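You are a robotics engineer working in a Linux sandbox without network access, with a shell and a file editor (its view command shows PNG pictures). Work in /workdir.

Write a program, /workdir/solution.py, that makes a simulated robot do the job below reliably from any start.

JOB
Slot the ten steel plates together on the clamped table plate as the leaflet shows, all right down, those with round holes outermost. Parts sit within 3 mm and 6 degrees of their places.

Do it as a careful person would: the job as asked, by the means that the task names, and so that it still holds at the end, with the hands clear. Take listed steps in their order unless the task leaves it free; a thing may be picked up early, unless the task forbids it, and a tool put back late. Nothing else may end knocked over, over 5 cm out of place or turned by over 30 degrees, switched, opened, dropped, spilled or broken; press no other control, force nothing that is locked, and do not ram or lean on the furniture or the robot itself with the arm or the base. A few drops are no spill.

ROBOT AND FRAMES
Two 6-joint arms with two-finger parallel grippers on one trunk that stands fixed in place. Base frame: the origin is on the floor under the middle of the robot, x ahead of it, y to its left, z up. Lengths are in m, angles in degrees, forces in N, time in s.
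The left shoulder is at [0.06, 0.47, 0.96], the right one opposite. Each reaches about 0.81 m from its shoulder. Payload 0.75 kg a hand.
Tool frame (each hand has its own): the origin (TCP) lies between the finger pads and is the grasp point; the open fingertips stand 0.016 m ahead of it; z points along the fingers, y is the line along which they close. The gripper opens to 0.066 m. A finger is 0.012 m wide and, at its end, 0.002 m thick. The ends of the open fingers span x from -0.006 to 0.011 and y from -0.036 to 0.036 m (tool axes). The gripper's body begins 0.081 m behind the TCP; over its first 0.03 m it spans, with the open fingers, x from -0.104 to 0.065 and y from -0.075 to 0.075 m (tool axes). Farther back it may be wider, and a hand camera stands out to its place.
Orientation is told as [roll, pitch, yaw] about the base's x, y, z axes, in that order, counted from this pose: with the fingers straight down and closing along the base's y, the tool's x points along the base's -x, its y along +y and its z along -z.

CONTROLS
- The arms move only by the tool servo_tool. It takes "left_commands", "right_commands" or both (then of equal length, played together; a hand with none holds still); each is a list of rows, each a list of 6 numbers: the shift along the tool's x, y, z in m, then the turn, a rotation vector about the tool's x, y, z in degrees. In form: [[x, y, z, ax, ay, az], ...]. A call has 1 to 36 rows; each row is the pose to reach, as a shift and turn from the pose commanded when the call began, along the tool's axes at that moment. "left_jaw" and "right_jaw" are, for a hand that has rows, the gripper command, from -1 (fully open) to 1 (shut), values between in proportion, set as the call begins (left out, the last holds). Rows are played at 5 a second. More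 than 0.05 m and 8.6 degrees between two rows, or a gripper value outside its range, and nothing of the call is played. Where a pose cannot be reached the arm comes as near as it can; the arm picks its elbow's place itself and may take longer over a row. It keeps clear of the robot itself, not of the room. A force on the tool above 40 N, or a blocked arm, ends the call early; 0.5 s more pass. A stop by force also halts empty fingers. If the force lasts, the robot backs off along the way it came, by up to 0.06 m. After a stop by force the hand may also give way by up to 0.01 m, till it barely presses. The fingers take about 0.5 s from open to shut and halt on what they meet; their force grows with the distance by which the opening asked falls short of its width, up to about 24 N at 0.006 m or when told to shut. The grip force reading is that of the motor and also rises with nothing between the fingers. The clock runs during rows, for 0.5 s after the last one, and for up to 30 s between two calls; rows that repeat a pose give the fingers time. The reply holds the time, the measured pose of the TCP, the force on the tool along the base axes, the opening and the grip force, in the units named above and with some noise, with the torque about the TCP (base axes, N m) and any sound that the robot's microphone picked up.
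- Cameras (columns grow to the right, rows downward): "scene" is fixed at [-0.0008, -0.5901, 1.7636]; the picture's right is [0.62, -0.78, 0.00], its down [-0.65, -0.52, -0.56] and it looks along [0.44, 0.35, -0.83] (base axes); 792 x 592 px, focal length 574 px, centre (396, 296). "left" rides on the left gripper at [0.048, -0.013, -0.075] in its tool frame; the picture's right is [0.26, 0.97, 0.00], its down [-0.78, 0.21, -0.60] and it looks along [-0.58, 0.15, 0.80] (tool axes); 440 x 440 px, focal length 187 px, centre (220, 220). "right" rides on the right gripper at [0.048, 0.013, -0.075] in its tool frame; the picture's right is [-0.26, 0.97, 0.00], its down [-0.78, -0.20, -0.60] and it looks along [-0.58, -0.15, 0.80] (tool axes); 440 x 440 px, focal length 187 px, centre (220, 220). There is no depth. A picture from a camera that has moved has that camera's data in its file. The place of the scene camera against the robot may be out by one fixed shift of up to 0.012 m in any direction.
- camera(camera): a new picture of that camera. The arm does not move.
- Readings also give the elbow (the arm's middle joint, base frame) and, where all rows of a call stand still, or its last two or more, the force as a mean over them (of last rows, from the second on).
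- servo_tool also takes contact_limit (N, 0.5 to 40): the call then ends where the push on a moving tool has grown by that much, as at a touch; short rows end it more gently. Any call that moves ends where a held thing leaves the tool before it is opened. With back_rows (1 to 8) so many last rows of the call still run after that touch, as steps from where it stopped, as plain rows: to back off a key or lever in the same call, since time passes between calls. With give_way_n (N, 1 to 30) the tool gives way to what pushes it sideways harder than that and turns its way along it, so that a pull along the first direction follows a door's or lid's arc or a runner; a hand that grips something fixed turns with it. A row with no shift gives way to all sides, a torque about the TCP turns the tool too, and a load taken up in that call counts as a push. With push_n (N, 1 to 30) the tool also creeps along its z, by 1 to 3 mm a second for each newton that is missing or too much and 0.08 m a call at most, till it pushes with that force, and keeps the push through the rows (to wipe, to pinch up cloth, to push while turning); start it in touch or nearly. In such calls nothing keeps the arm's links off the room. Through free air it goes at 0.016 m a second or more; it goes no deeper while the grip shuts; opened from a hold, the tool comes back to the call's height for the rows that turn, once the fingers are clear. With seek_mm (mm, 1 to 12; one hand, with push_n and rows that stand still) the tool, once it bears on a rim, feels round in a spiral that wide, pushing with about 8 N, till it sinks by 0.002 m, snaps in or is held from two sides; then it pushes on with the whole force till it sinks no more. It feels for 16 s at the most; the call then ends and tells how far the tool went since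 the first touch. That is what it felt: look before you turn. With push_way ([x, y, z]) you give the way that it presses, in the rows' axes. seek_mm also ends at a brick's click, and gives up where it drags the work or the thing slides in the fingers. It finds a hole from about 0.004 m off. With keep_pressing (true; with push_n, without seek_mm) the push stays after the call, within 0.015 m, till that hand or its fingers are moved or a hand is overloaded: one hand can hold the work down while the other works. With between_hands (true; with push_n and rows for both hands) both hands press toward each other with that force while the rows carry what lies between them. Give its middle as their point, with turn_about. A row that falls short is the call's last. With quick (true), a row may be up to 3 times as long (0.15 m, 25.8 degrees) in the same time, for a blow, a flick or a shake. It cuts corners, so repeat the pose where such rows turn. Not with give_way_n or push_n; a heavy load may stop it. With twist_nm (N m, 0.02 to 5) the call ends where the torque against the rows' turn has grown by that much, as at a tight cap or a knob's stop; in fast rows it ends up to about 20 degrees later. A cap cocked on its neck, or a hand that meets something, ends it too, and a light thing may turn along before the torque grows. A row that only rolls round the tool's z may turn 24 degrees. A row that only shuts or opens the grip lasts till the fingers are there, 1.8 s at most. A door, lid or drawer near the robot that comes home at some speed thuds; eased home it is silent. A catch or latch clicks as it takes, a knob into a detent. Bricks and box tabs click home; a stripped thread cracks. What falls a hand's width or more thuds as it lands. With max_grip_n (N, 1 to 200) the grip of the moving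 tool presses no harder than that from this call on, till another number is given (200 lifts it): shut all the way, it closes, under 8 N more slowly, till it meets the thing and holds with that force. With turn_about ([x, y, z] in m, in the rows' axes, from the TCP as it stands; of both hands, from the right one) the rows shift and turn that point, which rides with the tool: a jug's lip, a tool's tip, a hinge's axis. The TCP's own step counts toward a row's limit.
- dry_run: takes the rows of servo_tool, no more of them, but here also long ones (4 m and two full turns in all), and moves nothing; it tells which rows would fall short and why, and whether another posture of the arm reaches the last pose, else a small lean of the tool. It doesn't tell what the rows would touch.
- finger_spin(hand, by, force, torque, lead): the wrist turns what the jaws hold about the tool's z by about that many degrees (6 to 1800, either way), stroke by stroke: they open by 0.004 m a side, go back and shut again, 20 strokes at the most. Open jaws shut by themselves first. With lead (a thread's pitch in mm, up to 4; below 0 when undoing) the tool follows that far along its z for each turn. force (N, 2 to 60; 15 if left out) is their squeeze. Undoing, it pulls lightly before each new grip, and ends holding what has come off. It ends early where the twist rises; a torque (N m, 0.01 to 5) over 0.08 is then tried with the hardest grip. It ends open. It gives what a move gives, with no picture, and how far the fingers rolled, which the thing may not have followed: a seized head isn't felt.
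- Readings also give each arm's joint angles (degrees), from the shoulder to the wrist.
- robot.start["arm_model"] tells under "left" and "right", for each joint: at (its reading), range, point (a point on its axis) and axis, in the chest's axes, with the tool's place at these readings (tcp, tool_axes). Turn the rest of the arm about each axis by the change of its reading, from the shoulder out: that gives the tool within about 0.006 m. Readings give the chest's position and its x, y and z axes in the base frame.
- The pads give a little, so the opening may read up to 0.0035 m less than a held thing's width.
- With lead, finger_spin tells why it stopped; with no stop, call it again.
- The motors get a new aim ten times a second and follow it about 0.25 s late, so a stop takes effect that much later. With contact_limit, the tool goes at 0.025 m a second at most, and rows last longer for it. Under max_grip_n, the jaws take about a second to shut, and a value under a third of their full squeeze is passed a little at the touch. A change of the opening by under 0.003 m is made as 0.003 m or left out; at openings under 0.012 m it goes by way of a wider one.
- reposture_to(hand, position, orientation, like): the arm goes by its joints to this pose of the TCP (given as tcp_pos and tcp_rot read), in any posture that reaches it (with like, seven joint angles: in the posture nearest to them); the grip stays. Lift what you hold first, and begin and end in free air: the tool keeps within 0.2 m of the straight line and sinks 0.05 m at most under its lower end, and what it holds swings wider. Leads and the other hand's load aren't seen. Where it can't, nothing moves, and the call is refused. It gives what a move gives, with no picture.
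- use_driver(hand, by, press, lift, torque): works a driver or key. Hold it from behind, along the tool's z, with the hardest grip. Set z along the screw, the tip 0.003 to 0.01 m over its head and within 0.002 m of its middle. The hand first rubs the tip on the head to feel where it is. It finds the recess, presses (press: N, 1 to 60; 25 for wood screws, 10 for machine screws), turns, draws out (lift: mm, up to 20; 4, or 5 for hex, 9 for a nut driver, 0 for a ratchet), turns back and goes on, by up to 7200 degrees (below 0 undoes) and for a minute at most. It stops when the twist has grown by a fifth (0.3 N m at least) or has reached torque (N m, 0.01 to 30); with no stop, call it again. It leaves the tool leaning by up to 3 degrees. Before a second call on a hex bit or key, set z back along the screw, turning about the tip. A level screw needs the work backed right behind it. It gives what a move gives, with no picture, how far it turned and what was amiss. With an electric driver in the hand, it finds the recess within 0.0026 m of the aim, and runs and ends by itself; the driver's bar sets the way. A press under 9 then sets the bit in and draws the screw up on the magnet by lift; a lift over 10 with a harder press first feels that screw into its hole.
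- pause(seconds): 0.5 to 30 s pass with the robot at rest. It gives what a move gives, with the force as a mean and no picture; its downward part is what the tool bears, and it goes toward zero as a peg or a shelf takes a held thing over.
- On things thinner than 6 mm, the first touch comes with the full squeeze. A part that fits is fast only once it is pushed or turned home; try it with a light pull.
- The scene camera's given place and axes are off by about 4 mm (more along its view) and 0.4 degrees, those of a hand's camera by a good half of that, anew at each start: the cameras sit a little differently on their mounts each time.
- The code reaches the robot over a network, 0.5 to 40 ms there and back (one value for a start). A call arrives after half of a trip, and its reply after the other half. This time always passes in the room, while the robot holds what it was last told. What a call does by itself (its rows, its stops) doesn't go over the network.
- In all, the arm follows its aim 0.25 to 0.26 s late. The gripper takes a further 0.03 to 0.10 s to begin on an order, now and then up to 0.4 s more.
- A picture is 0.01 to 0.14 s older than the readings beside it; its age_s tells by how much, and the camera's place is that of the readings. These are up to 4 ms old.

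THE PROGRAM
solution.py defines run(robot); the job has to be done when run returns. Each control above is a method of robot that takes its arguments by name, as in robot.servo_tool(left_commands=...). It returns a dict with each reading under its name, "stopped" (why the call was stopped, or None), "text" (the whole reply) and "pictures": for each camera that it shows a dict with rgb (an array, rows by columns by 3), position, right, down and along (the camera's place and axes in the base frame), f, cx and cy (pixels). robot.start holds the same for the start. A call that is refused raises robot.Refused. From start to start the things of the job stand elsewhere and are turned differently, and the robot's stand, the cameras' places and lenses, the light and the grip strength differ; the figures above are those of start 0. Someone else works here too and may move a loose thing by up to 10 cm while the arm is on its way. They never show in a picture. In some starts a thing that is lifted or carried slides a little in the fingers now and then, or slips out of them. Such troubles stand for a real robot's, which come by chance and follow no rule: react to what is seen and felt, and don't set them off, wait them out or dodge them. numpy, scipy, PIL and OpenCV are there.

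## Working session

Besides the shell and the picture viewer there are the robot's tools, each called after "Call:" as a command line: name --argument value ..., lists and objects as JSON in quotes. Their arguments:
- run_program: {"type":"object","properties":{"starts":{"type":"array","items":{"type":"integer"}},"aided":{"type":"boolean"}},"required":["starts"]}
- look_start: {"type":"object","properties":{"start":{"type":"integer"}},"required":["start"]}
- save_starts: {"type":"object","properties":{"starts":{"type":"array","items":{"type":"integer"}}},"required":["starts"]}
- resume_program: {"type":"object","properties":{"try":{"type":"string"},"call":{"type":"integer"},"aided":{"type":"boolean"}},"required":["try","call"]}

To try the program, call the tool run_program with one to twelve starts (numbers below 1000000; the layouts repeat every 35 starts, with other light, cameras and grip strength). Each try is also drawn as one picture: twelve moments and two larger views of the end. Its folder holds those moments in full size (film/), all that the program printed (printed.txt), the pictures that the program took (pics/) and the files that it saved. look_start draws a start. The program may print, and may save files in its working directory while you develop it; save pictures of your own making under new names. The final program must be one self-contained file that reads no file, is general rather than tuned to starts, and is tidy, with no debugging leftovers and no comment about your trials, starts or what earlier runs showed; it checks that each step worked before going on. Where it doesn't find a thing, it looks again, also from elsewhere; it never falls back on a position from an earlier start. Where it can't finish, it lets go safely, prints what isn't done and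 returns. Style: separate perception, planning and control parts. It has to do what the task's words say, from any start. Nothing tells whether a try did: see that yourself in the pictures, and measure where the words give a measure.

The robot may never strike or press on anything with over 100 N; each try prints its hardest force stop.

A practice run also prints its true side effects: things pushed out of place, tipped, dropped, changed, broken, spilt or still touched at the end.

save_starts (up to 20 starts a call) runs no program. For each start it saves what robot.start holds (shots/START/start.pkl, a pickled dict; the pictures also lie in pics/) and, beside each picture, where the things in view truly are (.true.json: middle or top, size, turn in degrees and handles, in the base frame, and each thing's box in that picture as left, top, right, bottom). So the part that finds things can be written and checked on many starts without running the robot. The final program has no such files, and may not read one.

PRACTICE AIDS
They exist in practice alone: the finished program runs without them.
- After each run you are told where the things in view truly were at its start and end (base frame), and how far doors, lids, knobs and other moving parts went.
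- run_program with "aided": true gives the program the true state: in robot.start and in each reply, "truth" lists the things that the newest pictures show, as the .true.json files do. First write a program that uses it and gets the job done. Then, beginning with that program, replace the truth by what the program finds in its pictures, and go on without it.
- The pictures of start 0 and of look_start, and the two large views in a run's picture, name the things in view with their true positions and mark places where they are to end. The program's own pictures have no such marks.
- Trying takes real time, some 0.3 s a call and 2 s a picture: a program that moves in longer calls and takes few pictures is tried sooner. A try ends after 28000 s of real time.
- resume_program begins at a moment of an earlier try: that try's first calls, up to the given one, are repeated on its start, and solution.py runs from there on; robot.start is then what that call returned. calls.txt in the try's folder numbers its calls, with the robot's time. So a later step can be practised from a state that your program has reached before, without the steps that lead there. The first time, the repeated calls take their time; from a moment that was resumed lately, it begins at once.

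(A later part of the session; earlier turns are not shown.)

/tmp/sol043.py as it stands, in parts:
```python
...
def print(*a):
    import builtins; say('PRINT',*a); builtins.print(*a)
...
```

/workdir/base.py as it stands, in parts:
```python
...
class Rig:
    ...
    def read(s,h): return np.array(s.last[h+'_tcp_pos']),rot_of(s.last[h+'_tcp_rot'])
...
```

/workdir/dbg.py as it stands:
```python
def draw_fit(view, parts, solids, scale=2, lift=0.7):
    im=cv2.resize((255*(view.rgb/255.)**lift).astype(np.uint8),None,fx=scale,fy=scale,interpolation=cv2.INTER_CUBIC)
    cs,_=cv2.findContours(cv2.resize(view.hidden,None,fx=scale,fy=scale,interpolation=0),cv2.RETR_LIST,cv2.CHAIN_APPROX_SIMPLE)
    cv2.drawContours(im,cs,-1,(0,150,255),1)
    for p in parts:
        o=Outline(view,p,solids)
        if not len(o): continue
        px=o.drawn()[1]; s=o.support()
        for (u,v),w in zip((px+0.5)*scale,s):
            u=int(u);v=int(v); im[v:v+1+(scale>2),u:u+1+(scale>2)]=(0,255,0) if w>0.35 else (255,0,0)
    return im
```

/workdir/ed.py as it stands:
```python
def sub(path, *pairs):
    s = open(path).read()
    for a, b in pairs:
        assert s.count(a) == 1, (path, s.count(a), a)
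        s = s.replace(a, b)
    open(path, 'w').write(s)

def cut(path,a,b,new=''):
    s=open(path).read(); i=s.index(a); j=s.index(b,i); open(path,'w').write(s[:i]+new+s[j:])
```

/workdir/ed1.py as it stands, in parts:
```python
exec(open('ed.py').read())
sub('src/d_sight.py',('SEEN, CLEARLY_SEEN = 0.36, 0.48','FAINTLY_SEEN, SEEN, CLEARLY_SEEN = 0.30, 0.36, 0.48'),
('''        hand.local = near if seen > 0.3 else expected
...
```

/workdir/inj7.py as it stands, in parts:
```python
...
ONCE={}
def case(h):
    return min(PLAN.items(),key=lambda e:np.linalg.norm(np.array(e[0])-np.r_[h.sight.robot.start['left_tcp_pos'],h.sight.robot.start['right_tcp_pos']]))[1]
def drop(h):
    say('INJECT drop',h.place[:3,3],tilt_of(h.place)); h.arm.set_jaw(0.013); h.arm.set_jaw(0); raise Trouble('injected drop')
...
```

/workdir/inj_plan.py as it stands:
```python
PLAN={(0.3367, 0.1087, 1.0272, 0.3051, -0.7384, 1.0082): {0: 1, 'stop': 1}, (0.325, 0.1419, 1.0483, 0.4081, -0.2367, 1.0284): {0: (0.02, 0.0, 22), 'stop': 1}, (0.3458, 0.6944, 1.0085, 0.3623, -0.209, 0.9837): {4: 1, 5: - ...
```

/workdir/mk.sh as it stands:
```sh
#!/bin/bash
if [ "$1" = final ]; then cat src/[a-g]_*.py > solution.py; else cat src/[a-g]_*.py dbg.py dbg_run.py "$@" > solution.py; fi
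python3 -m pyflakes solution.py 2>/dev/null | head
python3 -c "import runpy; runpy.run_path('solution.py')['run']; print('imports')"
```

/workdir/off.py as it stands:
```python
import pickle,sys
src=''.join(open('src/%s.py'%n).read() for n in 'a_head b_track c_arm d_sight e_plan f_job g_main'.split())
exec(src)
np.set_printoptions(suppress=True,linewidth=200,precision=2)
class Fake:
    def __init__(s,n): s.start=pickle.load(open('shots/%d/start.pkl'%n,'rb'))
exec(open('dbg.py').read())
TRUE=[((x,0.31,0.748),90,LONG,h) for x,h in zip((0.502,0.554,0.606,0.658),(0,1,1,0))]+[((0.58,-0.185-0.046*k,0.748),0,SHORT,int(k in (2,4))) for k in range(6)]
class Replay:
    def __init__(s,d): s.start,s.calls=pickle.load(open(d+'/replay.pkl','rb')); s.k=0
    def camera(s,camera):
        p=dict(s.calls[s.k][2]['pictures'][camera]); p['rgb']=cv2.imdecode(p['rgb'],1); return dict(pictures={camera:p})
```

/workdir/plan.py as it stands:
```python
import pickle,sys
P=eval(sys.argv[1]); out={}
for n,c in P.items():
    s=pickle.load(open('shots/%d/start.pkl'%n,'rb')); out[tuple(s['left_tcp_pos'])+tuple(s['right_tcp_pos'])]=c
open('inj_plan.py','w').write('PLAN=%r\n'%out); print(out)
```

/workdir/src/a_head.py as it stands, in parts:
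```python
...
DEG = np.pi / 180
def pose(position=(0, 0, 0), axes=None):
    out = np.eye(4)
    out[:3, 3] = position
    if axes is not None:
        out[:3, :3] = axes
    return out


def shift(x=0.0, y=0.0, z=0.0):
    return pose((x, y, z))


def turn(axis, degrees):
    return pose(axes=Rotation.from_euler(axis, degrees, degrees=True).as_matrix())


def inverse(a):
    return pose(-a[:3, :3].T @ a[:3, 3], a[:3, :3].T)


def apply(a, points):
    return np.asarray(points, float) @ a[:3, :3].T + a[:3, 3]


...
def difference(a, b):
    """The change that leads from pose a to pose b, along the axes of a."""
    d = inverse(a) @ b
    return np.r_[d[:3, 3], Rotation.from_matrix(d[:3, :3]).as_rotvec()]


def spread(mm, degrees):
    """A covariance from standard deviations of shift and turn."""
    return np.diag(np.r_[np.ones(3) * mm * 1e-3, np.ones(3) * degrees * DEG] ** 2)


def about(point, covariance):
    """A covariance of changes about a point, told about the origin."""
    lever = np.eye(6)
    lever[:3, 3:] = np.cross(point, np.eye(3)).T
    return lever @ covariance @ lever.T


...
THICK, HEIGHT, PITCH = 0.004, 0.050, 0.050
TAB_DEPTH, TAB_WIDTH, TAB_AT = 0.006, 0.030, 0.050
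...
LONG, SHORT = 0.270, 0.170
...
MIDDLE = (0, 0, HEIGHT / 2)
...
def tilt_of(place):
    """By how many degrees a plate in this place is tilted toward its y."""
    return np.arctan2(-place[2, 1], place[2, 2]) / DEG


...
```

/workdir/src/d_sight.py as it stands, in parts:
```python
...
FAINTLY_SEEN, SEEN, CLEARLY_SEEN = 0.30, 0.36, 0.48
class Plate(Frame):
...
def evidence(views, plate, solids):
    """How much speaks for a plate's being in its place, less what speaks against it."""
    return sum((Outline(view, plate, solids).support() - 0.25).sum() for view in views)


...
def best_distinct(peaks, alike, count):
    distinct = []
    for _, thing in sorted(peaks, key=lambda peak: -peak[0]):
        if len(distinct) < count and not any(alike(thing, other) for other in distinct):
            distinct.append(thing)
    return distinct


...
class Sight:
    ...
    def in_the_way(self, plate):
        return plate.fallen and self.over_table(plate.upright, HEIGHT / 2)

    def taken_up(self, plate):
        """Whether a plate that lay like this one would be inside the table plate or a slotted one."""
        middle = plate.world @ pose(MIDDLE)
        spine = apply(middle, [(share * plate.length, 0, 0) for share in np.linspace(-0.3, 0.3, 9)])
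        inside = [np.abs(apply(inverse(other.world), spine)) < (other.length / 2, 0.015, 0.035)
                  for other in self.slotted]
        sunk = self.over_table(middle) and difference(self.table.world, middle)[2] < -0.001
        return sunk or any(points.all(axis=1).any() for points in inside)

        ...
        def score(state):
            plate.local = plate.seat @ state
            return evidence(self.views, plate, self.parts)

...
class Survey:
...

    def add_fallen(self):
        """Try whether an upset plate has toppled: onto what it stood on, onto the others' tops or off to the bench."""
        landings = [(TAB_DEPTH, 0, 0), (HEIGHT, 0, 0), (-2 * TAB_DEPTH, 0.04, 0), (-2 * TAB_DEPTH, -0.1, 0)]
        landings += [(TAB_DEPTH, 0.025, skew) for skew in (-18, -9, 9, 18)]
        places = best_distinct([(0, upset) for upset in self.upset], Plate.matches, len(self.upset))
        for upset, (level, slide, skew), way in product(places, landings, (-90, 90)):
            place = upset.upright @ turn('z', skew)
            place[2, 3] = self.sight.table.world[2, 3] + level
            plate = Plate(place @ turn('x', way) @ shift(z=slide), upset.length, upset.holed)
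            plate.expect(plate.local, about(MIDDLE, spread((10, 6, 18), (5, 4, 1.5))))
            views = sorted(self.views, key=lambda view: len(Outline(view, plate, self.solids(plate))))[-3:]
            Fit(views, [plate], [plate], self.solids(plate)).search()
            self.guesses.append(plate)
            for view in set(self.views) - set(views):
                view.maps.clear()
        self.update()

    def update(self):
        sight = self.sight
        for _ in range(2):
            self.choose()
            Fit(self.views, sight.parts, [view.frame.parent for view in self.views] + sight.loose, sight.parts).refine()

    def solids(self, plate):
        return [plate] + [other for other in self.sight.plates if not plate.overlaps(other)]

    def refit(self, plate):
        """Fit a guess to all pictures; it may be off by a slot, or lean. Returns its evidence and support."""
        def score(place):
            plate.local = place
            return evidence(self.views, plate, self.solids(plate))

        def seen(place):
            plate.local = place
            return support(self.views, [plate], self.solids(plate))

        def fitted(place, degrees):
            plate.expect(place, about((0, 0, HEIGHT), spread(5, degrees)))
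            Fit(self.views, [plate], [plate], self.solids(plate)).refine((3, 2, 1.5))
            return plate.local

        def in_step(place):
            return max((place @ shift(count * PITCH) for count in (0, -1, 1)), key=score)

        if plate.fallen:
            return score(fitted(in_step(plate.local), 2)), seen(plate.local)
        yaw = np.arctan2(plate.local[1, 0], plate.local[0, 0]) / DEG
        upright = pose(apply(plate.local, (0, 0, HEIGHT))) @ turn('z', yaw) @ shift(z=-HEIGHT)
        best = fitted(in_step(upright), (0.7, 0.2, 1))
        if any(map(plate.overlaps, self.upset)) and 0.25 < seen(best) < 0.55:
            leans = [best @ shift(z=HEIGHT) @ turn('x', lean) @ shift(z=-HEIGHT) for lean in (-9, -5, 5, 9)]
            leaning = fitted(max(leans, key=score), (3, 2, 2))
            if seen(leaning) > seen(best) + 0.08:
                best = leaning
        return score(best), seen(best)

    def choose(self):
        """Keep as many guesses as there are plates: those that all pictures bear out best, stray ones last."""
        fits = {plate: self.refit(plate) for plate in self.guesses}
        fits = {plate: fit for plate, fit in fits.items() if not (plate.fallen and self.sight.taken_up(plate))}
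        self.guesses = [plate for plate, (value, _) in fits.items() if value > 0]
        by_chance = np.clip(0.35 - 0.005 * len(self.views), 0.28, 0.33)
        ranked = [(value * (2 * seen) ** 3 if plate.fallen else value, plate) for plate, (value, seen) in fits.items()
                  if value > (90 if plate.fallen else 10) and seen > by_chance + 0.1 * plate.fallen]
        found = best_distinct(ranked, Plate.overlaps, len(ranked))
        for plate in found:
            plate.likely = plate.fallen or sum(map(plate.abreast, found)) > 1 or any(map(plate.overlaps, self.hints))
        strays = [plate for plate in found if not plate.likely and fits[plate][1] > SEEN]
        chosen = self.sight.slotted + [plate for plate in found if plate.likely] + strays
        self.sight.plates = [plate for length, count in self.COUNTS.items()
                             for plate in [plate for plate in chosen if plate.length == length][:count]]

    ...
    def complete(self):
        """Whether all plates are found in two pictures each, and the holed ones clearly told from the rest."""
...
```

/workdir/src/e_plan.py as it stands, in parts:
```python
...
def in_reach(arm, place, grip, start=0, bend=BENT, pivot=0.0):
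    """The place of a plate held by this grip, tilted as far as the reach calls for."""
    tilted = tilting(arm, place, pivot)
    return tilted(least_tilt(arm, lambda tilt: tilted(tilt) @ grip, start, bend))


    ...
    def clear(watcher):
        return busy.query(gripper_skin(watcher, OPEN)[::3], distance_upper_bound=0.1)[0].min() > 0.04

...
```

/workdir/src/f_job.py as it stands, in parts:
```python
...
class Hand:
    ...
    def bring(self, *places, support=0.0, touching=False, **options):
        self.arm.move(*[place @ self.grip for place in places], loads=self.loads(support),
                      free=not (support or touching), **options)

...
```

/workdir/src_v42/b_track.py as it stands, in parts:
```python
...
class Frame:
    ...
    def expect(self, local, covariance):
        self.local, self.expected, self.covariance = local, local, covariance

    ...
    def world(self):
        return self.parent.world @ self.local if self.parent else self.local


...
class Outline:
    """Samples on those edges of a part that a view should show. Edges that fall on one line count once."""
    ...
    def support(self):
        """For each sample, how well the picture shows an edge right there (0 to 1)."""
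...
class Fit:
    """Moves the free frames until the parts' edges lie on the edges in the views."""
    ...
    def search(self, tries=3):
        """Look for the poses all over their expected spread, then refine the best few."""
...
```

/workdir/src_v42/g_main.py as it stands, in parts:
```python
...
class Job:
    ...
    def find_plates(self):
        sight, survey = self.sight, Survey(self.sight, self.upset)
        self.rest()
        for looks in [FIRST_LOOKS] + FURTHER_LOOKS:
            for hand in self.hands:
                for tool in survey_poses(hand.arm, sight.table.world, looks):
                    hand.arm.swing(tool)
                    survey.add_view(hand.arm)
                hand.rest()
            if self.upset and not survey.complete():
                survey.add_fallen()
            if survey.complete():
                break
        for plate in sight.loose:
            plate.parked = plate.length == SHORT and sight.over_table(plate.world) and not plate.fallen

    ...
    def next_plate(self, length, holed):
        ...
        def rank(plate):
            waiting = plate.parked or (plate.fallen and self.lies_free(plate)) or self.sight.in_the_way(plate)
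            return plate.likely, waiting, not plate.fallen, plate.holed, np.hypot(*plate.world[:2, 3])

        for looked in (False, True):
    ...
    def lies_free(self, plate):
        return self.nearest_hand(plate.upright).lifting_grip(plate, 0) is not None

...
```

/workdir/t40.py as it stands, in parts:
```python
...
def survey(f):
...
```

```bash
cd /workdir && cat > t46.py <<'E'
exec(open('t40.py').read().split("if __name__")[0])
v=survey(sys.argv[1]); s=v.sight
W=lambda P: pose((0.58,0.005,0.754))@inverse(s.table.world)@P
def desc(p):
    w=W(p.world); return '%s yaw %.1f pitch %.1f tilt %.1f ev %.0f sup %.2f'%((apply(w,(0,0,0.022))*1000).round(1),np.arctan2(w[1,0],w[0,0])/DEG,np.arcsin(w[2,0])/DEG,tilt_of(w),evidence(v.views,p,v.solids(p)),support(v.views,[p],v.solids(p)))
u=v.upset[0]; print(desc(u))
p=Plate(u.world,u.length); v.refit(p); print('refit',desc(p))
for z,pitch in ((0,0),(0.006,3.4),(0.006,-3.4),(0.012,0)):
  for lean in (-5,0,5):
    p=Plate(u.world@shift(z=z)@turn('y',pitch)@turn('x',lean),u.length); p.expect(p.local,about(MIDDLE,spread(3,(3,1.5,1.5)))); t=time.time()
    views=sorted(v.views,key=lambda view: len(Outline(view,p,v.solids(p))))[-3:]
    Fit(views,[p],[p],v.solids(p)).search(); print(z,pitch,lean,desc(p),'%.1fs'%(time.time()-t),end=' | '); v.refit(p); print(desc(p))
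E
python3 t46.py sv/055_start6_115.pkl; sed -n '/^class Fit/,$p' src/b_track.py
```

```text
[501.5 310.  770.3] yaw 90.0 pitch 0.0 tilt -0.1 ev 3 sup 0.25
refit [501.2 361.1 771.1] yaw 89.9 pitch 0.0 tilt -0.0 ev 32 sup 0.28
0 0 -5 [499.8 313.1 776.9] yaw 89.2 pitch -3.2 tilt 0.1 ev 408 sup 0.56 1.2s | [499.6 313.8 777.7] yaw 89.7 pitch -0.1 tilt 0.0 ev 137 sup 0.35
0 0 0 [499.9 313.1 776.9] yaw 89.2 pitch -3.2 tilt 0.0 ev 408 sup 0.56 0.3s | [499.6 313.8 777.7] yaw 89.7 pitch -0.1 tilt 0.0 ev 136 sup 0.35
0 0 5 [499.9 313.1 776.9] yaw 89.2 pitch -3.1 tilt 0.0 ev 405 sup 0.55 0.3s | [499.6 313.9 777.5] yaw 89.7 pitch -0.1 tilt -0.0 ev 132 sup 0.35
0.006 3.4 -5 [499.8 313.2 777. ] yaw 89.2 pitch -3.3 tilt 0.1 ev 416 sup 0.56 0.3s | [499.7 313.9 777.2] yaw 89.7 pitch -0.1 tilt -0.0 ev 131 sup 0.35
0.006 3.4 0 [499.8 313.1 777. ] yaw 89.2 pitch -3.3 tilt 0.1 ev 422 sup 0.57 0.3s | [499.6 313.8 777.8] yaw 89.7 pitch -0.1 tilt 0.0 ev 136 sup 0.35
0.006 3.4 5 [499.8 313.2 776.9] yaw 89.2 pitch -3.3 tilt 0.0 ev 417 sup 0.56 0.4s | [499.7 313.8 777. ] yaw 89.6 pitch -0.1 tilt -0.0 ev 129 sup 0.35
0.006 -3.4 -5 [499.8 313.1 777. ] yaw 89.2 pitch -3.1 tilt 0.0 ev 402 sup 0.55 0.4s | [499.6 313.8 777.4] yaw 89.7 pitch -0.1 tilt 0.0 ev 128 sup 0.34
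0.006 -3.4 0 [499.8 313.1 777. ] yaw 89.2 pitch -3.1 tilt 0.0 ev 403 sup 0.55 0.4s | [499.6 313.8 777.7] yaw 89.7 pitch -0.1 tilt 0.0 ev 134 sup 0.35
0.006 -3.4 5 [499.8 313.1 776.9] yaw 89.3 pitch -3.1 tilt -0.0 ev 395 sup 0.55 0.4s | [499.6 313.9 777.8] yaw 89.7 pitch -0.1 tilt 0.0 ev 133 sup 0.35
0.012 0 -5 [499.8 313.1 777.1] yaw 89.2 pitch -3.2 tilt 0.1 ev 415 sup 0.56 0.3s | [499.6 313.9 777.5] yaw 89.6 pitch -0.1 tilt 0.0 ev 130 sup 0.35
0.012 0 0 [499.8 313.1 777.1] yaw 89.2 pitch -3.1 tilt -0.0 ev 414 sup 0.56 0.3s | [499.6 313.8 777.8] yaw 89.7 pitch -0.1 tilt 0.0 ev 135 sup 0.35
0.012 0 5 [499.8 313.1 777. ] yaw 89.2 pitch -3.2 tilt -0.0 ev 415 sup 0.56 0.4s | [499.6 313.8 777.8] yaw 89.7 pitch -0.1 tilt 0.0 ev 132 sup 0.35
class Fit:
    """Moves the free frames until the parts' edges lie on the edges in the views."""
    PIXEL_ERROR = 1.5

    def __init__(self, views, parts, free, solids):
        self.views, self.parts, self.free, self.solids = views, parts, free, solids
        self.covariance = None

    def outlines(self, spacing=2.5):
        found = [Outline(view, part, self.solids, spacing) for view in self.views for part in self.parts]
        return [outline for outline in found if len(outline)]

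    def state(self):
        return [frame.local for frame in self.free]

    def restore(self, state):
        for frame, local in zip(self.free, state):
            frame.local = local

    def move(self, step):
        for frame, d in zip(self.free, step.reshape(-1, 6)):
            frame.local = frame.local @ change(d)

    def prior(self):
        """The free frames' offsets from what was expected, and the weight of that expectation."""
        weight = np.zeros((6 * len(self.free),) * 2)
        for k, frame in enumerate(self.free):
            weight[6 * k:6 * k + 6, 6 * k:6 * k + 6] = np.linalg.inv(frame.covariance)
        return np.concatenate([difference(frame.expected, frame.local) for frame in self.free]), weight

    def refine(self, reaches=(4, 3, 2, 2, 1.5, 1.5)):
        outlines = []
        for count, reach in enumerate(reaches):
            if count % 3 == 0:
                outlines = self.outlines()
            offset, prior = self.prior()
            rows, distances, weights = [np.zeros((0, len(offset)))], [[]], [[]]
            for outline in outlines:
                _, pixels, normals = outline.drawn()
                distance, weight = outline.view.find_edges(pixels, normals, reach)
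                rows.append(np.einsum('ni,nij->nj', normals, outline.motion(self.free)))
                distances.append(distance)
                weights.append(weight / self.PIXEL_ERROR ** 2)
            rows, distances, weights = np.vstack(rows), np.concatenate(distances), np.concatenate(weights)
            step = np.zeros(len(offset))
            for _ in range(4):
                robust = weights / (1 + ((distances - rows @ step) / (0.45 * reach)) ** 2) ** 2
                normal = rows.T @ (rows * robust[:, None]) + prior
                step = np.linalg.solve(normal, rows.T @ (robust * distances) - prior @ offset)
            self.move(step)
            self.covariance = np.linalg.inv(normal)

    def score(self, sizes):
        """How well the views show the parts; no view counts for more than the given number of samples."""
        offset, prior = self.prior()
        outlines = self.outlines()
        seen = [np.concatenate([[]] + [o.support() - 0.25 for o in outlines if o.view is view]) for view in self.views]
        shown = sum(s.sum() * min(size / max(len(s), 1), 1) for s, size in zip(seen, sizes))
        return shown - 1.5 * offset @ prior @ offset

    def search(self, tries=3):
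        """Look for the poses all over their expected spread, then refine the best few."""
        start, rng = self.state(), np.random.default_rng(0)
        outlines = self.outlines()
        sizes = [sum(len(o) for o in outlines if o.view is view) + 20 for view in self.views]
        outlines = self.outlines(6.0)
        candidates = [np.zeros(6 * len(self.free))]
        if outlines:
            candidates += self.coarse_steps(outlines, rng, tries)
        results = []
        for step in candidates:
            self.restore(start)
            self.move(step)
            self.refine((3, 2, 2, 1.5))
            results.append((self.score(sizes), len(results), self.state()))
        self.restore(max(results)[2])
        self.refine((2, 1.5, 1.5))

    def coarse_steps(self, outlines, rng, count):
        offset, prior = self.prior()
        root = np.linalg.cholesky(np.linalg.inv(prior))
        drawn = []
        for outline in outlines:
            _, pixels, normals = outline.drawn()
            bins = np.round(np.arctan2(normals[:, 1], normals[:, 0]) * View.BINS / np.pi).astype(int) % View.BINS
            drawn.append((outline.view, pixels.astype(np.float32), bins, outline.motion(self.free)))
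        moves = np.vstack([motion.reshape(-1, len(offset)) for *_, motion in drawn])
        seen = moves.T @ moves * 2 / len(moves)

        def scores(steps, blur):
            total = -0.25 * np.einsum('ki,ij,kj->k', steps + offset, prior, steps + offset)
            for view, pixels, bins, motion in drawn:
                moved = (steps @ motion.reshape(-1, len(offset)).T).astype(np.float32).reshape(len(steps), -1, 2)
                cells = np.clip(moved + pixels + 0.5, 0, view.size - 1).astype(np.int32)
                total += view.edge_maps(blur)[bins, cells[..., 1], cells[..., 0]].sum(1) / View.FULL
            return total

        def distinct(steps, values, apart, limit):
            steps, chosen = steps[np.argsort(-values)], []
            while len(steps) and len(chosen) < limit:
                chosen.append(steps[0])
                gaps = steps - steps[0]
                steps = steps[np.einsum('ki,ij,kj->k', gaps, seen, gaps) > apart ** 2]
            return np.array(chosen)

        steps = rng.standard_normal((2500, len(offset))) @ root.T * 1.2 - offset
        for blur, keep in ((8, 60), (6, 50), (4, 40), (4, 30), (2, 20), (2, 12)):
            best = distinct(steps, scores(steps, blur), 0.5 * blur, keep)
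            scatter = np.linalg.cholesky(np.linalg.inv(prior + seen * 6 / blur ** 2))
            steps = np.repeat(best, 900 // keep, axis=0)
            steps = np.vstack([best, steps + rng.standard_normal(steps.shape) @ scatter.T * 0.8])
        return list(distinct(steps, scores(steps, 2), 2.0, count))
```

```bash
cd /workdir && cat > e1.py <<'E'
exec(open('ed.py').read())
cut('src/d_sight.py','    def add_fallen(self):','    def update(self):','''    def add_askew(self):
        """Try whether an upset plate still stands where it may have got to, but leans or rides on something."""
        for upset in self.upset:
            self.seek(Plate(upset.world, upset.length, upset.holed), spread(4, (3, 2, 2)))
        self.update()

    def add_fallen(self):
        """Try whether an upset plate has toppled: onto what it stood on, onto the others' tops or off to the bench."""
        landings = [(TAB_DEPTH, 0, 0), (HEIGHT, 0, 0), (-2 * TAB_DEPTH, 0.04, 0), (-2 * TAB_DEPTH, -0.1, 0)]
        landings += [(TAB_DEPTH, 0.025, skew) for skew in (-18, -9, 9, 18)]
        places = best_distinct([(0, upset) for upset in self.upset], Plate.matches, len(self.upset))
        for upset, (level, slide, skew), way in product(places, landings, (-90, 90)):
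            place = upset.upright @ turn('z', skew)
            place[2, 3] = self.sight.table.world[2, 3] + level
            plate = Plate(place @ turn('x', way) @ shift(z=slide), upset.length, upset.holed)
            self.seek(plate, spread((10, 6, 18), (5, 4, 1.5)))
        self.update()

    def seek(self, plate, covariance):
        """Add a guess, once it is fitted to the three pictures that show most of it."""
        plate.expect(plate.local, about(MIDDLE, covariance))
        views = sorted(self.views, key=lambda view: len(Outline(view, plate, self.solids(plate))))[-3:]
        Fit(views, [plate], [plate], self.solids(plate)).search()
        self.guesses.append(plate)
        for view in set(self.views) - set(views):
            view.maps.clear()

''')
sub('src/d_sight.py',('''it may be off by a slot, or lean. Returns''','''it may be off by a slot, or stand askew. Returns'''),
('''        if plate.fallen:
            return score(fitted(in_step(plate.local), 2)), seen(plate.local)
        yaw = np.arctan2(plate.local[1, 0], plate.local[0, 0]) / DEG
        upright = pose(apply(plate.local, (0, 0, HEIGHT))) @ turn('z', yaw) @ shift(z=-HEIGHT)
        best = fitted(in_step(upright), (0.7, 0.2, 1))
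        if any(map(plate.overlaps, self.upset)) and 0.25 < seen(best) < 0.55:
            leans = [best @ shift(z=HEIGHT) @ turn('x', lean) @ shift(z=-HEIGHT) for lean in (-9, -5, 5, 9)]
            leaning = fitted(max(leans, key=score), (3, 2, 2))
            if seen(leaning) > seen(best) + 0.08:
                best = leaning
''','''        guess = plate.local
        if plate.fallen:
            return score(fitted(in_step(guess), 2)), seen(plate.local)
        yaw = np.arctan2(guess[1, 0], guess[0, 0]) / DEG
        upright = pose(apply(guess, (0, 0, HEIGHT))) @ turn('z', yaw) @ shift(z=-HEIGHT)
        best = fitted(in_step(upright), (0.7, 0.2, 1))
        if any(map(plate.overlaps, self.upset)) and seen(best) < 0.55 and max(seen(guess), seen(best)) > 0.25:
            leans = [best @ shift(z=HEIGHT) @ turn('x', lean) @ shift(z=-HEIGHT) for lean in (-9, -5, 5, 9)]
            askew = fitted(max([guess] + leans, key=score), (3, 2, 2))
            if seen(askew) > seen(best) + 0.08:
                best = askew
'''))
sub('src/g_main.py',('''            if self.upset and not survey.complete():
                survey.add_fallen()
''','''            if self.upset:
                survey.add_askew()
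                if not survey.complete():
                    survey.add_fallen()
'''))
E
python3 e1.py; cat > t47.py <<'E'
exec(open('t40.py').read().split("if __name__")[0])
for f in sys.argv[1:]:
    v=survey(f); s=v.sight; print(f)
    W=lambda P: pose((0.58,0.005,0.754))@inverse(s.table.world)@P
    def desc(p):
        w=W(p.world); return '%.2f %s yaw %.1f pitch %.1f tilt %.1f ev %.0f sup %.2f %s'%(p.length,(apply(w,(0,0,0.022))*1000).round(1),np.arctan2(w[1,0],w[0,0])/DEG,np.arcsin(w[2,0])/DEG,tilt_of(w),evidence(v.views,p,v.solids(p)),support(v.views,[p],v.solids(p)),'' if p.likely else 'STRAY')
    odd=lambda p: abs(tilt_of(p.world))>1.5 or abs(p.world[2,0])>0.02 or not any(np.linalg.norm(W(p.world)[:3,3]-t[0])<0.005 for t in TRUE)
    v.add_askew(); c=v.complete()
    print('  askew',c,[desc(p) for p in s.loose if odd(p)])
    if not c:
        v.add_fallen(); print('  fallen',v.complete(),'usual %.2f'%support(v.views,[p for p in s.plates if not odd(p)],s.parts))
        for p in s.loose:
            if odd(p): print('     ',desc(p))
        print('      others',[desc(p) for p in sorted([p for p in v.guesses if p.fallen and not any(map(p.overlaps,s.loose))],key=lambda p:-support(v.views,[p],v.solids(p)))[:1]])
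E
F=(sv/*.pkl); (timeout 570 python3 t47.py ${F[@]:0:6} > o1.txt 2>&1 & timeout 570 python3 t47.py ${F[@]:6} > o2.txt 2>&1 & wait); cat o1.txt o2.txt
```

```text
sv/042_start19_156.pkl
  askew False ['0.27 [ 704.6 -472.4  761.7] yaw -0.2 pitch -0.0 tilt 0.6 ev 55 sup 0.38 STRAY']
  fallen True usual 0.56
      0.27 [634.6  82.4 760.2] yaw 90.3 pitch 1.3 tilt 90.1 ev 260 sup 0.58 
      others ['0.27 [688.   54.6 745.4] yaw 92.0 pitch 3.6 tilt -107.3 ev 131 sup 0.39 ']
sv/042_start1_218.pkl
  askew False []
  fallen True usual 0.66
      0.27 [494.9 -14.  759.5] yaw 108.5 pitch 0.8 tilt 86.2 ev 173 sup 0.74 
      others ['0.27 [582.2 310.6 744.9] yaw 90.0 pitch -0.0 tilt 93.6 ev 60 sup 0.35 ']
sv/042_start1_71.pkl
  askew False []
  fallen True usual 0.65
      0.27 [553.7   3.7 756.6] yaw 93.6 pitch -0.0 tilt 90.9 ev 437 sup 0.66 
      others ['0.27 [603.  325.2 760.9] yaw 90.8 pitch 0.8 tilt 94.7 ev 36 sup 0.30 ']
sv/042_start2_71.pkl
  askew True ['0.27 [594.3 -67.4 866.5] yaw 89.9 pitch 1.5 tilt -1.0 ev 58 sup 0.35 ']
sv/042_start5_162.pkl
  askew False []
  fallen True usual 0.61
      0.27 [635.4  75.2 760.1] yaw 91.1 pitch 1.0 tilt 90.0 ev 383 sup 0.63 
      others ['0.27 [722.7 108.7 742.1] yaw 81.8 pitch -0.6 tilt -123.4 ev 111 sup 0.37 ']
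sv/043_start10_234.pkl
  askew False []
  fallen True usual 0.53
      0.27 [580.8   7.5 753.7] yaw 89.9 pitch -0.0 tilt 85.7 ev 237 sup 0.49 
      others ['0.27 [426.2   5.9 742.1] yaw 90.1 pitch -0.1 tilt -90.1 ev 137 sup 0.59 ']
sv/043_start10_248.pkl
  askew False []
  fallen True usual 0.54
      0.27 [578.7   8.  756.3] yaw 89.4 pitch -1.4 tilt 88.1 ev 286 sup 0.44 
      others ['0.27 [426.4   6.8 742.6] yaw 90.1 pitch -0.0 tilt -90.2 ev 168 sup 0.56 ']
sv/043_start10_266.pkl
  askew False []
  fallen True usual 0.55
      0.27 [426.5   5.7 741.8] yaw 90.3 pitch -0.0 tilt -89.7 ev 672 sup 0.61 
      others []
sv/055_start6_115.pkl
  askew True ['0.27 [499.8 313.2 777. ] yaw 89.1 pitch -3.4 tilt -0.0 ev 430 sup 0.57 ']
sv/055_start8_236.pkl
  askew False ['0.17 [ 579.7 -229.1  772.8] yaw 0.1 pitch 0.4 tilt 3.4 ev 176 sup 0.55 ', '0.17 [ 579.4 -281.7  772.9] yaw -0.1 pitch -0.0 tilt 0.1 ev 91 sup 0.37 ', '0.17 [ 537.3 -419.7  760.3] yaw -0.4 pitch -0.1 tilt -1.5 ev 54 sup 0.36 ']
  fallen False usual 0.55
      0.17 [ 579.8 -229.1  772.7] yaw 0.1 pitch 0.5 tilt 3.4 ev 177 sup 0.55 
      0.17 [ 579.4 -281.8  772.7] yaw -0.1 pitch -0.0 tilt 0.2 ev 90 sup 0.37 
      0.17 [ 538.1 -420.8  760.1] yaw -0.3 pitch 0.0 tilt 0.4 ev 55 sup 0.36 
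      others ['0.17 [ 575.  -251.7  770.6] yaw -0.0 pitch -0.7 tilt -73.0 ev 80 sup 0.43 ']
sv/055_start8_336.pkl
  askew False ['0.17 [ 579.9 -280.9  773.8] yaw -0.0 pitch 0.0 tilt -0.7 ev 102 sup 0.48 ', '0.17 [581.9 -92.9 801.5] yaw 0.1 pitch 0.1 tilt -1.4 ev 80 sup 0.48 ', '0.17 [ 572.3 -254.5  790.6] yaw -1.1 pitch 2.0 tilt 8.4 ev 49 sup 0.38 ']
  fallen True usual 0.50
      0.17 [ 574.7 -226.9  767.9] yaw -1.6 pitch -0.3 tilt -89.4 ev 249 sup 0.67 
      0.17 [582.8 -92.9 801.5] yaw 0.1 pitch 0.1 tilt -1.3 ev 80 sup 0.48 
      others ['0.17 [530.7 -40.  800.8] yaw 0.1 pitch 0.3 tilt -87.8 ev 73 sup 0.48 ']
```

```bash
cd /workdir && cat > e1.py <<'E'
exec(open('ed.py').read())
cut('src/d_sight.py','    def add_askew(self):','    def add_fallen(self):','''    def add_askew(self, upset):
        """Try whether an upset plate has dropped back where it stood, but leans or rides on something."""
        self.seek(Plate(upset.world, upset.length, upset.holed), spread(4, (3, 2, 2)))
        self.update()

''')
sub('src/d_sight.py',('''            plate.likely = plate.fallen or sum(map(plate.abreast, found)) > 1 or any(map(plate.overlaps, self.hints))
''','''            expected = sum(map(plate.abreast, found)) > 1 or any(map(plate.overlaps, self.hints))
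            plate.likely = fits[plate][1] > by_chance + 0.2 if plate.fallen else expected
'''))
sub('src/g_main.py',('survey.add_askew()','survey.add_askew(self.upset[0])'),
('''            waiting = plate.parked or (plate.fallen and self.lies_free(plate)) or self.sight.in_the_way(plate)
            return plate.likely, waiting, not plate.fallen, plate.holed, np.hypot(*plate.world[:2, 3])
''','''            barring = self.sight.in_the_way(plate)
            waiting = barring or plate.parked or (plate.fallen and self.lies_free(plate))
            return barring or plate.likely, waiting, not plate.fallen, plate.holed, np.hypot(*plate.world[:2, 3])
'''))
sub('t47.py',('v.add_askew()','v.add_askew(v.upset[0])'))
E
python3 e1.py; F=(sv/*.pkl); (timeout 570 python3 t47.py ${F[@]:0:6} > o1.txt 2>&1 & timeout 570 python3 t47.py ${F[@]:6} > o2.txt 2>&1 & wait); cat o1.txt o2.txt | grep -v others | cut -c1-150
```

```text
sv/042_start19_156.pkl
  askew False ['0.27 [ 704.6 -472.4  761.7] yaw -0.2 pitch -0.0 tilt 0.6 ev 55 sup 0.38 STRAY']
  fallen True usual 0.56
      0.27 [634.6  82.4 760.2] yaw 90.3 pitch 1.3 tilt 90.1 ev 260 sup 0.58 
sv/042_start1_218.pkl
  askew False []
  fallen True usual 0.66
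      0.27 [494.9 -14.  759.5] yaw 108.5 pitch 0.8 tilt 86.2 ev 173 sup 0.74 
sv/042_start1_71.pkl
  askew False []
  fallen True usual 0.65
      0.27 [553.7   3.7 756.6] yaw 93.6 pitch -0.0 tilt 90.9 ev 437 sup 0.66 
sv/042_start2_71.pkl
  askew True ['0.27 [594.3 -67.4 866.5] yaw 89.9 pitch 1.5 tilt -1.0 ev 58 sup 0.35 ']
sv/042_start5_162.pkl
  askew False []
  fallen True usual 0.61
      0.27 [635.4  75.2 760.1] yaw 91.1 pitch 1.0 tilt 90.0 ev 383 sup 0.63 
sv/043_start10_234.pkl
  askew False []
  fallen True usual 0.53
      0.27 [426.    6.5 741.9] yaw 90.2 pitch 0.1 tilt -89.8 ev 145 sup 0.61 
sv/043_start10_248.pkl
  askew False []
  fallen True usual 0.54
      0.27 [426.7   5.  742.3] yaw 90.6 pitch -0.4 tilt -90.1 ev 177 sup 0.58 
sv/043_start10_266.pkl
  askew False []
  fallen True usual 0.55
      0.27 [426.5   5.7 741.8] yaw 90.3 pitch -0.0 tilt -89.7 ev 672 sup 0.61 
sv/055_start6_115.pkl
  askew True ['0.27 [499.8 313.2 777. ] yaw 89.1 pitch -3.4 tilt -0.0 ev 430 sup 0.57 ']
sv/055_start8_236.pkl
  askew False ['0.17 [ 579.7 -229.1  772.8] yaw 0.1 pitch 0.4 tilt 3.4 ev 176 sup 0.55 ', '0.17 [ 579.4 -281.7  772.9] yaw -0.1 pitch -0.0 tilt 0.1 ev
  fallen False usual 0.55
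      0.17 [ 579.8 -229.1  772.7] yaw 0.1 pitch 0.5 tilt 3.4 ev 177 sup 0.55 
      0.17 [ 579.4 -281.8  772.7] yaw -0.1 pitch -0.0 tilt 0.2 ev 90 sup 0.37 
      0.17 [ 538.1 -420.8  760.1] yaw -0.3 pitch 0.0 tilt 0.4 ev 55 sup 0.36 
sv/055_start8_336.pkl
  askew False ['0.17 [ 579.7 -279.4  777.2] yaw 0.0 pitch -0.0 tilt -0.8 ev 105 sup 0.44 ', '0.17 [ 542.8 -417.3  762.6] yaw -0.5 pitch -0.0 tilt 0.0 
  fallen False usual 0.55
      0.17 [ 574.6 -226.9  768.2] yaw -1.6 pitch -0.3 tilt -89.1 ev 244 sup 0.67 
      0.17 [ 580.6 -280.6  774.2] yaw 0.1 pitch 0.0 tilt -0.8 ev 95 sup 0.42 
      0.17 [580.3 -94.5 801.3] yaw 0.1 pitch 0.2 tilt -90.7 ev 122 sup 0.51 STRAY
```

```bash
cd /workdir && cat > t48.py <<'E'
exec(open('t40.py').read().split("if __name__")[0])
v=survey('sv/042_start2_71.pkl'); s=v.sight
print([u.world[:3,3].round(3) for u in v.upset],[u.world[:3,3].round(3) for u in s.loose if u.length==LONG],v.complete())
v.update(); print([u.world[:3,3].round(3) for u in s.loose if u.length==LONG],v.complete())
E
python3 t48.py
```

```text
[array([0.66, 0.31, 0.74]), array([0.61, 0.  , 0.75]), array([0.61, 0.  , 0.83])] [array([0.56, 0.31, 0.74]), array([0.5 , 0.31, 0.74]), array([0.61, 0.31, 0.74])] False
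[array([0.56, 0.31, 0.74]), array([0.61, 0.31, 0.74]), array([0.5 , 0.31, 0.74]), array([ 0.6 , -0.07,  0.84])] True
```

```bash
cd /workdir && cat > e1.py <<'E'
exec(open('ed.py').read())
sub('src/d_sight.py',('''        if any(map(plate.overlaps, self.upset)) and seen(best) < 0.55 and max(seen(guess), seen(best)) > 0.25:
            leans = [best @ shift(z=HEIGHT) @ turn('x', lean) @ shift(z=-HEIGHT) for lean in (-9, -5, 5, 9)]
            askew = fitted(max([guess] + leans, key=score), (3, 2, 2))
            if seen(askew) > seen(best) + 0.08:
''','''        if any(map(plate.overlaps, self.upset)) and (0.25 < seen(best) < 0.55 or seen(guess) > CLEARLY_SEEN):
            leans = [best @ shift(z=HEIGHT) @ turn('x', lean) @ shift(z=-HEIGHT) for lean in (-9, -5, 5, 9)]
            askew = fitted(max([guess] + leans, key=score), (3, 2, 2))
            if seen(askew) > max(seen(best) + 0.08, SEEN + 0.04):
'''),
('''    def taken_up(self, plate):
        """Whether a plate that lay like this one would be inside the table plate or a slotted one."""
''','''    def rules_out(self, plate):
        """Whether a plate like this one would stand in mid-air, or lie inside the table plate or a slotted one."""
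        if not plate.fallen:
            return difference(self.table.world, plate.world)[2] > HEIGHT + 0.012
'''),
('''if not (plate.fallen and self.sight.taken_up(plate))}''','''if not self.sight.rules_out(plate)}'''))
E
python3 e1.py; grep -n "taken_up" src/*.py dbg.py; python3 t47.py sv/042_start2_71.pkl sv/055_start6_115.pkl | cut -c1-150; grep "^SURVEY" runs/04[4-6]*/log.txt | sed 's/.*table \[//' | awk '{print $3}' | sort -n | uniq | sed -n '1p;2p;$p'
```

```text
sv/042_start2_71.pkl
  askew False []
  fallen True usual 0.66
      0.27 [565.5 -28.4 755.9] yaw 75.7 pitch 0.2 tilt 90.3 ev 384 sup 0.71 
      others ['0.27 [602.9 327.8 759. ] yaw 89.7 pitch -0.7 tilt 89.3 ev 46 sup 0.31 ']
sv/055_start6_115.pkl
  askew True ['0.27 [499.8 313.2 777. ] yaw 89.1 pitch -3.4 tilt -0.0 ev 430 sup 0.57 ']
-29.1
-28.7
-0.6
```

```bash
cd /workdir && cat >> inj7.py <<'E'
_ca2=Hand.carry
def ca2(h,place,*a):
    n=len(h.sight.slotted); c=case(h)
    if isinstance(c.get(n),list) and n not in ONCE and h.span==THICK:
        ONCE[n]=1; x,y,z,tilt,yaw=c[n]
        if x is None:
            p=shift(z=z)@h.origin; h.bring(in_reach(h.arm,p,h.grip),speed=0.04,touching=True)
            e=h.plate.length*0.37*y; p=p@shift(e)@turn('z',yaw)@shift(-e)@turn('x',tilt); h.bring(in_reach(h.arm,p,h.grip),speed=0.02); h.bring(in_reach(h.arm,p,h.grip),speed=0.02)
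        else:
            p=pose(apply(h.sight.table.world,(x-0.58,y-0.005,z-0.754)),h.origin[:3,:3])@turn('z',yaw)
            _ca2(h,p); h.bring(in_reach(h.arm,p@turn('x',tilt),h.grip),speed=0.05)
        drop(h)
    _ca2(h,place,*a)
Hand.carry=ca2
E
python3 plan.py "{1:{1:[None,1,0.017,0,1.6],4:[0.42,-0.27,0.755,25,0],5:[None,1,0.017,0,2.6],'stop':6},2:{1:[None,-1,0.017,0,1.6],4:[0.58,-0.03,0.812,30,0],'stop':5},9:{1:[0.42,0.2,0.76,20,0],4:[0.56,0.03,0.812,-30,10],'stop':5},11:{4:[0.58,-0.45,0.765,25,0],5:[None,-1,0.017,0,2.6],'stop':6}}" >/dev/null; ./mk.sh inj_plan.py inj7.py
```

```text
imports
```

Call:
run_program --starts '[1,2,9,11]' --aided true

```text
start 1: the program ran to its end; ended at 1275 s after 504 calls; force stops 0; side effects: slot short on the floor; picture: runs/056_start1/film.png
truly, at the start (base frame, m): long holed plate middle [0.606, 0.31, 0.77], turned -90.0 degrees; long plain rib middle [0.502, 0.31, 0.77], turned -90.0 degrees; long plain rib middle [0.658, 0.31, 0.77], turned -90.0 degrees; long holed plate middle [0.554, 0.31, 0.77], turned -90.0 degrees; short holed plate middle [0.58, -0.277, 0.773], turned 0.0 degrees; short plain rib middle [0.58, -0.185, 0.773], turned 0.0 degrees; short plain rib middle [0.58, -0.231, 0.773], turned 0.0 degrees; short plain rib middle [0.58, -0.323, 0.773], turned 0.0 degrees; short plain rib middle [0.58, -0.415, 0.773], turned 0.0 degrees; short holed plate middle [0.58, -0.369, 0.773], turned 0.0 degrees; green tray middle [0.6, -0.625, 0.757], turned -90.0 degrees
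truly, at the end (base frame, m): long holed plate middle [0.655, 0.005, 0.776], turned -90.0 degrees; long plain rib middle [0.555, 0.005, 0.776], turned -90.0 degrees; long plain rib middle [0.605, 0.005, 0.776], turned -90.0 degrees; long holed plate middle [0.505, 0.005, 0.776], turned -90.0 degrees; short holed plate middle [0.58, -0.277, 0.773], turned 0.0 degrees; short plain rib middle [0.58, -0.185, 0.773], turned 0.0 degrees; short plain rib middle [0.58, 0.081, 0.779], turned 0.0 degrees; short plain rib middle [0.58, -0.07, 0.779], turned 0.0 degrees; short plain rib middle [0.127, -0.352, 0.002], turned -50.0 degrees; short holed plate middle [0.58, -0.369, 0.773], turned 0.0 degrees
Once more, since injected drop
Looking again, since injected drop
Once more, since the plate is not seen in the right hand
Once more, since the plate is not seen in the right hand
Looking again, since the plate is not where it was
Once more, since injected drop
Not done: 4 plates are not slotted in, and 0 are not right down.

start 2: the program ran to its end; ended at 953 s after 477 calls; force stops 0; side effects: none; picture: runs/056_start2/film.png
truly, at the start (base frame, m): long holed plate middle [0.606, 0.31, 0.77], turned -90.0 degrees; long plain rib middle [0.502, 0.31, 0.77], turned -90.0 degrees; long plain rib middle [0.658, 0.31, 0.77], turned -90.0 degrees; long holed plate middle [0.554, 0.31, 0.77], turned -90.0 degrees; short holed plate middle [0.58, -0.277, 0.773], turned 0.0 degrees; short plain rib middle [0.58, -0.185, 0.773], turned 0.0 degrees; short plain rib middle [0.58, -0.231, 0.773], turned 0.0 degrees; short plain rib middle [0.58, -0.323, 0.773], turned 0.0 degrees; short plain rib middle [0.58, -0.415, 0.773], turned 0.0 degrees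; short holed plate middle [0.58, -0.369, 0.773], turned 0.0 degrees
truly, at the end (base frame, m): long holed plate middle [0.655, 0.005, 0.776], turned -90.0 degrees; long plain rib middle [0.555, 0.005, 0.776], turned -90.0 degrees; long plain rib middle [0.605, 0.005, 0.776], turned -90.0 degrees; long holed plate middle [0.505, 0.005, 0.776], turned -90.0 degrees; short holed plate middle [0.58, -0.277, 0.773], turned 0.0 degrees; short plain rib middle [0.58, -0.185, 0.773], turned 0.0 degrees; short plain rib middle [0.58, -0.231, 0.773], turned 0.0 degrees; short plain rib middle [0.58, -0.323, 0.773], turned 0.0 degrees; short plain rib middle [0.58, -0.07, 0.779], turned -180.0 degrees; short holed plate middle [0.58, -0.369, 0.773], turned 0.0 degrees
Looking again, since injected drop
Looking again, since injected drop
Not done: 5 plates are not slotted in, and 0 are not right down.

start 9: the program ran to its end; ended at 893 s after 437 calls; force stops 1, the hardest at 47 N; side effects: none; picture: runs/056_start9/film.png
truly, at the start (base frame, m): long holed plate middle [0.606, 0.31, 0.77], turned -90.0 degrees; long plain rib middle [0.502, 0.31, 0.77], turned -90.0 degrees; long plain rib middle [0.658, 0.31, 0.77], turned -90.0 degrees; long holed plate middle [0.554, 0.31, 0.77], turned -90.0 degrees; short holed plate middle [0.58, -0.277, 0.773], turned 0.0 degrees; short plain rib middle [0.58, -0.185, 0.773], turned 0.0 degrees; short plain rib middle [0.58, -0.231, 0.773], turned 0.0 degrees; short plain rib middle [0.58, -0.323, 0.773], turned 0.0 degrees; short plain rib middle [0.58, -0.415, 0.773], turned 0.0 degrees; short holed plate middle [0.58, -0.369, 0.773], turned 0.0 degrees; green tray middle [0.6, -0.625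, 0.757], turned -90.0 degrees
truly, at the end (base frame, m): long holed plate middle [0.655, 0.005, 0.776], turned -90.0 degrees; long plain rib middle [0.555, 0.005, 0.776], turned -90.0 degrees; long plain rib middle [0.605, 0.005, 0.776], turned -90.0 degrees; long holed plate middle [0.505, 0.005, 0.776], turned -90.0 degrees; short holed plate middle [0.58, -0.277, 0.773], turned 0.0 degrees; short plain rib middle [0.58, -0.185, 0.773], turned 0.0 degrees; short plain rib middle [0.58, -0.231, 0.773], turned 0.0 degrees; short plain rib middle [0.58, -0.323, 0.773], turned 0.0 degrees; short plain rib middle [0.58, -0.07, 0.779], turned 0.0 degrees; short holed plate middle [0.58, -0.369, 0.773], turned 0.0 degrees; green tray middle [0.6, -0.625, 0.757], turned -90.0 degrees
Looking again, since injected drop
Looking again, since the left arm was stopped: stopped in row 1 (left hand): the force on the tool passed its limit at 47 N (the readings are from after the stop); the commanded pose is now the measured one
Once more, since injected drop
Not done: 5 plates are not slotted in, and 0 are not right down.

start 11: the program ran to its end; ended at 750 s after 417 calls; force stops 0; side effects: none; picture: runs/056_start11/film.png
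truly, at the start (base frame, m): long holed plate middle [0.606, 0.31, 0.77], turned -90.0 degrees; long plain rib middle [0.502, 0.31, 0.77], turned -90.0 degrees; long plain rib middle [0.658, 0.31, 0.77], turned -90.0 degrees; long holed plate middle [0.554, 0.31, 0.77], turned -90.0 degrees; short holed plate middle [0.58, -0.277, 0.773], turned 0.0 degrees; short plain rib middle [0.58, -0.185, 0.773], turned 0.0 degrees; short plain rib middle [0.58, -0.231, 0.773], turned 0.0 degrees; short plain rib middle [0.58, -0.323, 0.773], turned 0.0 degrees; short plain rib middle [0.58, -0.415, 0.773], turned 0.0 degrees; short holed plate middle [0.58, -0.369, 0.773], turned 0.0 degrees
truly, at the end (base frame, m): long holed plate middle [0.655, 0.005, 0.776], turned -90.0 degrees; long plain rib middle [0.555, 0.005, 0.776], turned -90.0 degrees; long plain rib middle [0.605, 0.005, 0.776], turned -90.0 degrees; long holed plate middle [0.505, 0.005, 0.776], turned -90.0 degrees; short holed plate middle [0.58, -0.277, 0.773], turned 0.0 degrees; short plain rib middle [0.58, -0.185, 0.773], turned 0.0 degrees; short plain rib middle [0.58, -0.231, 0.773], turned 0.0 degrees; short plain rib middle [0.58, 0.08, 0.779], turned 0.0 degrees; short plain rib middle [0.58, -0.07, 0.779], turned 0.0 degrees; short holed plate middle [0.58, -0.369, 0.773], turned 0.0 degrees
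Looking again, since injected drop
Once more, since injected drop
Not done: 4 plates are not slotted in, and 0 are not right down.
```

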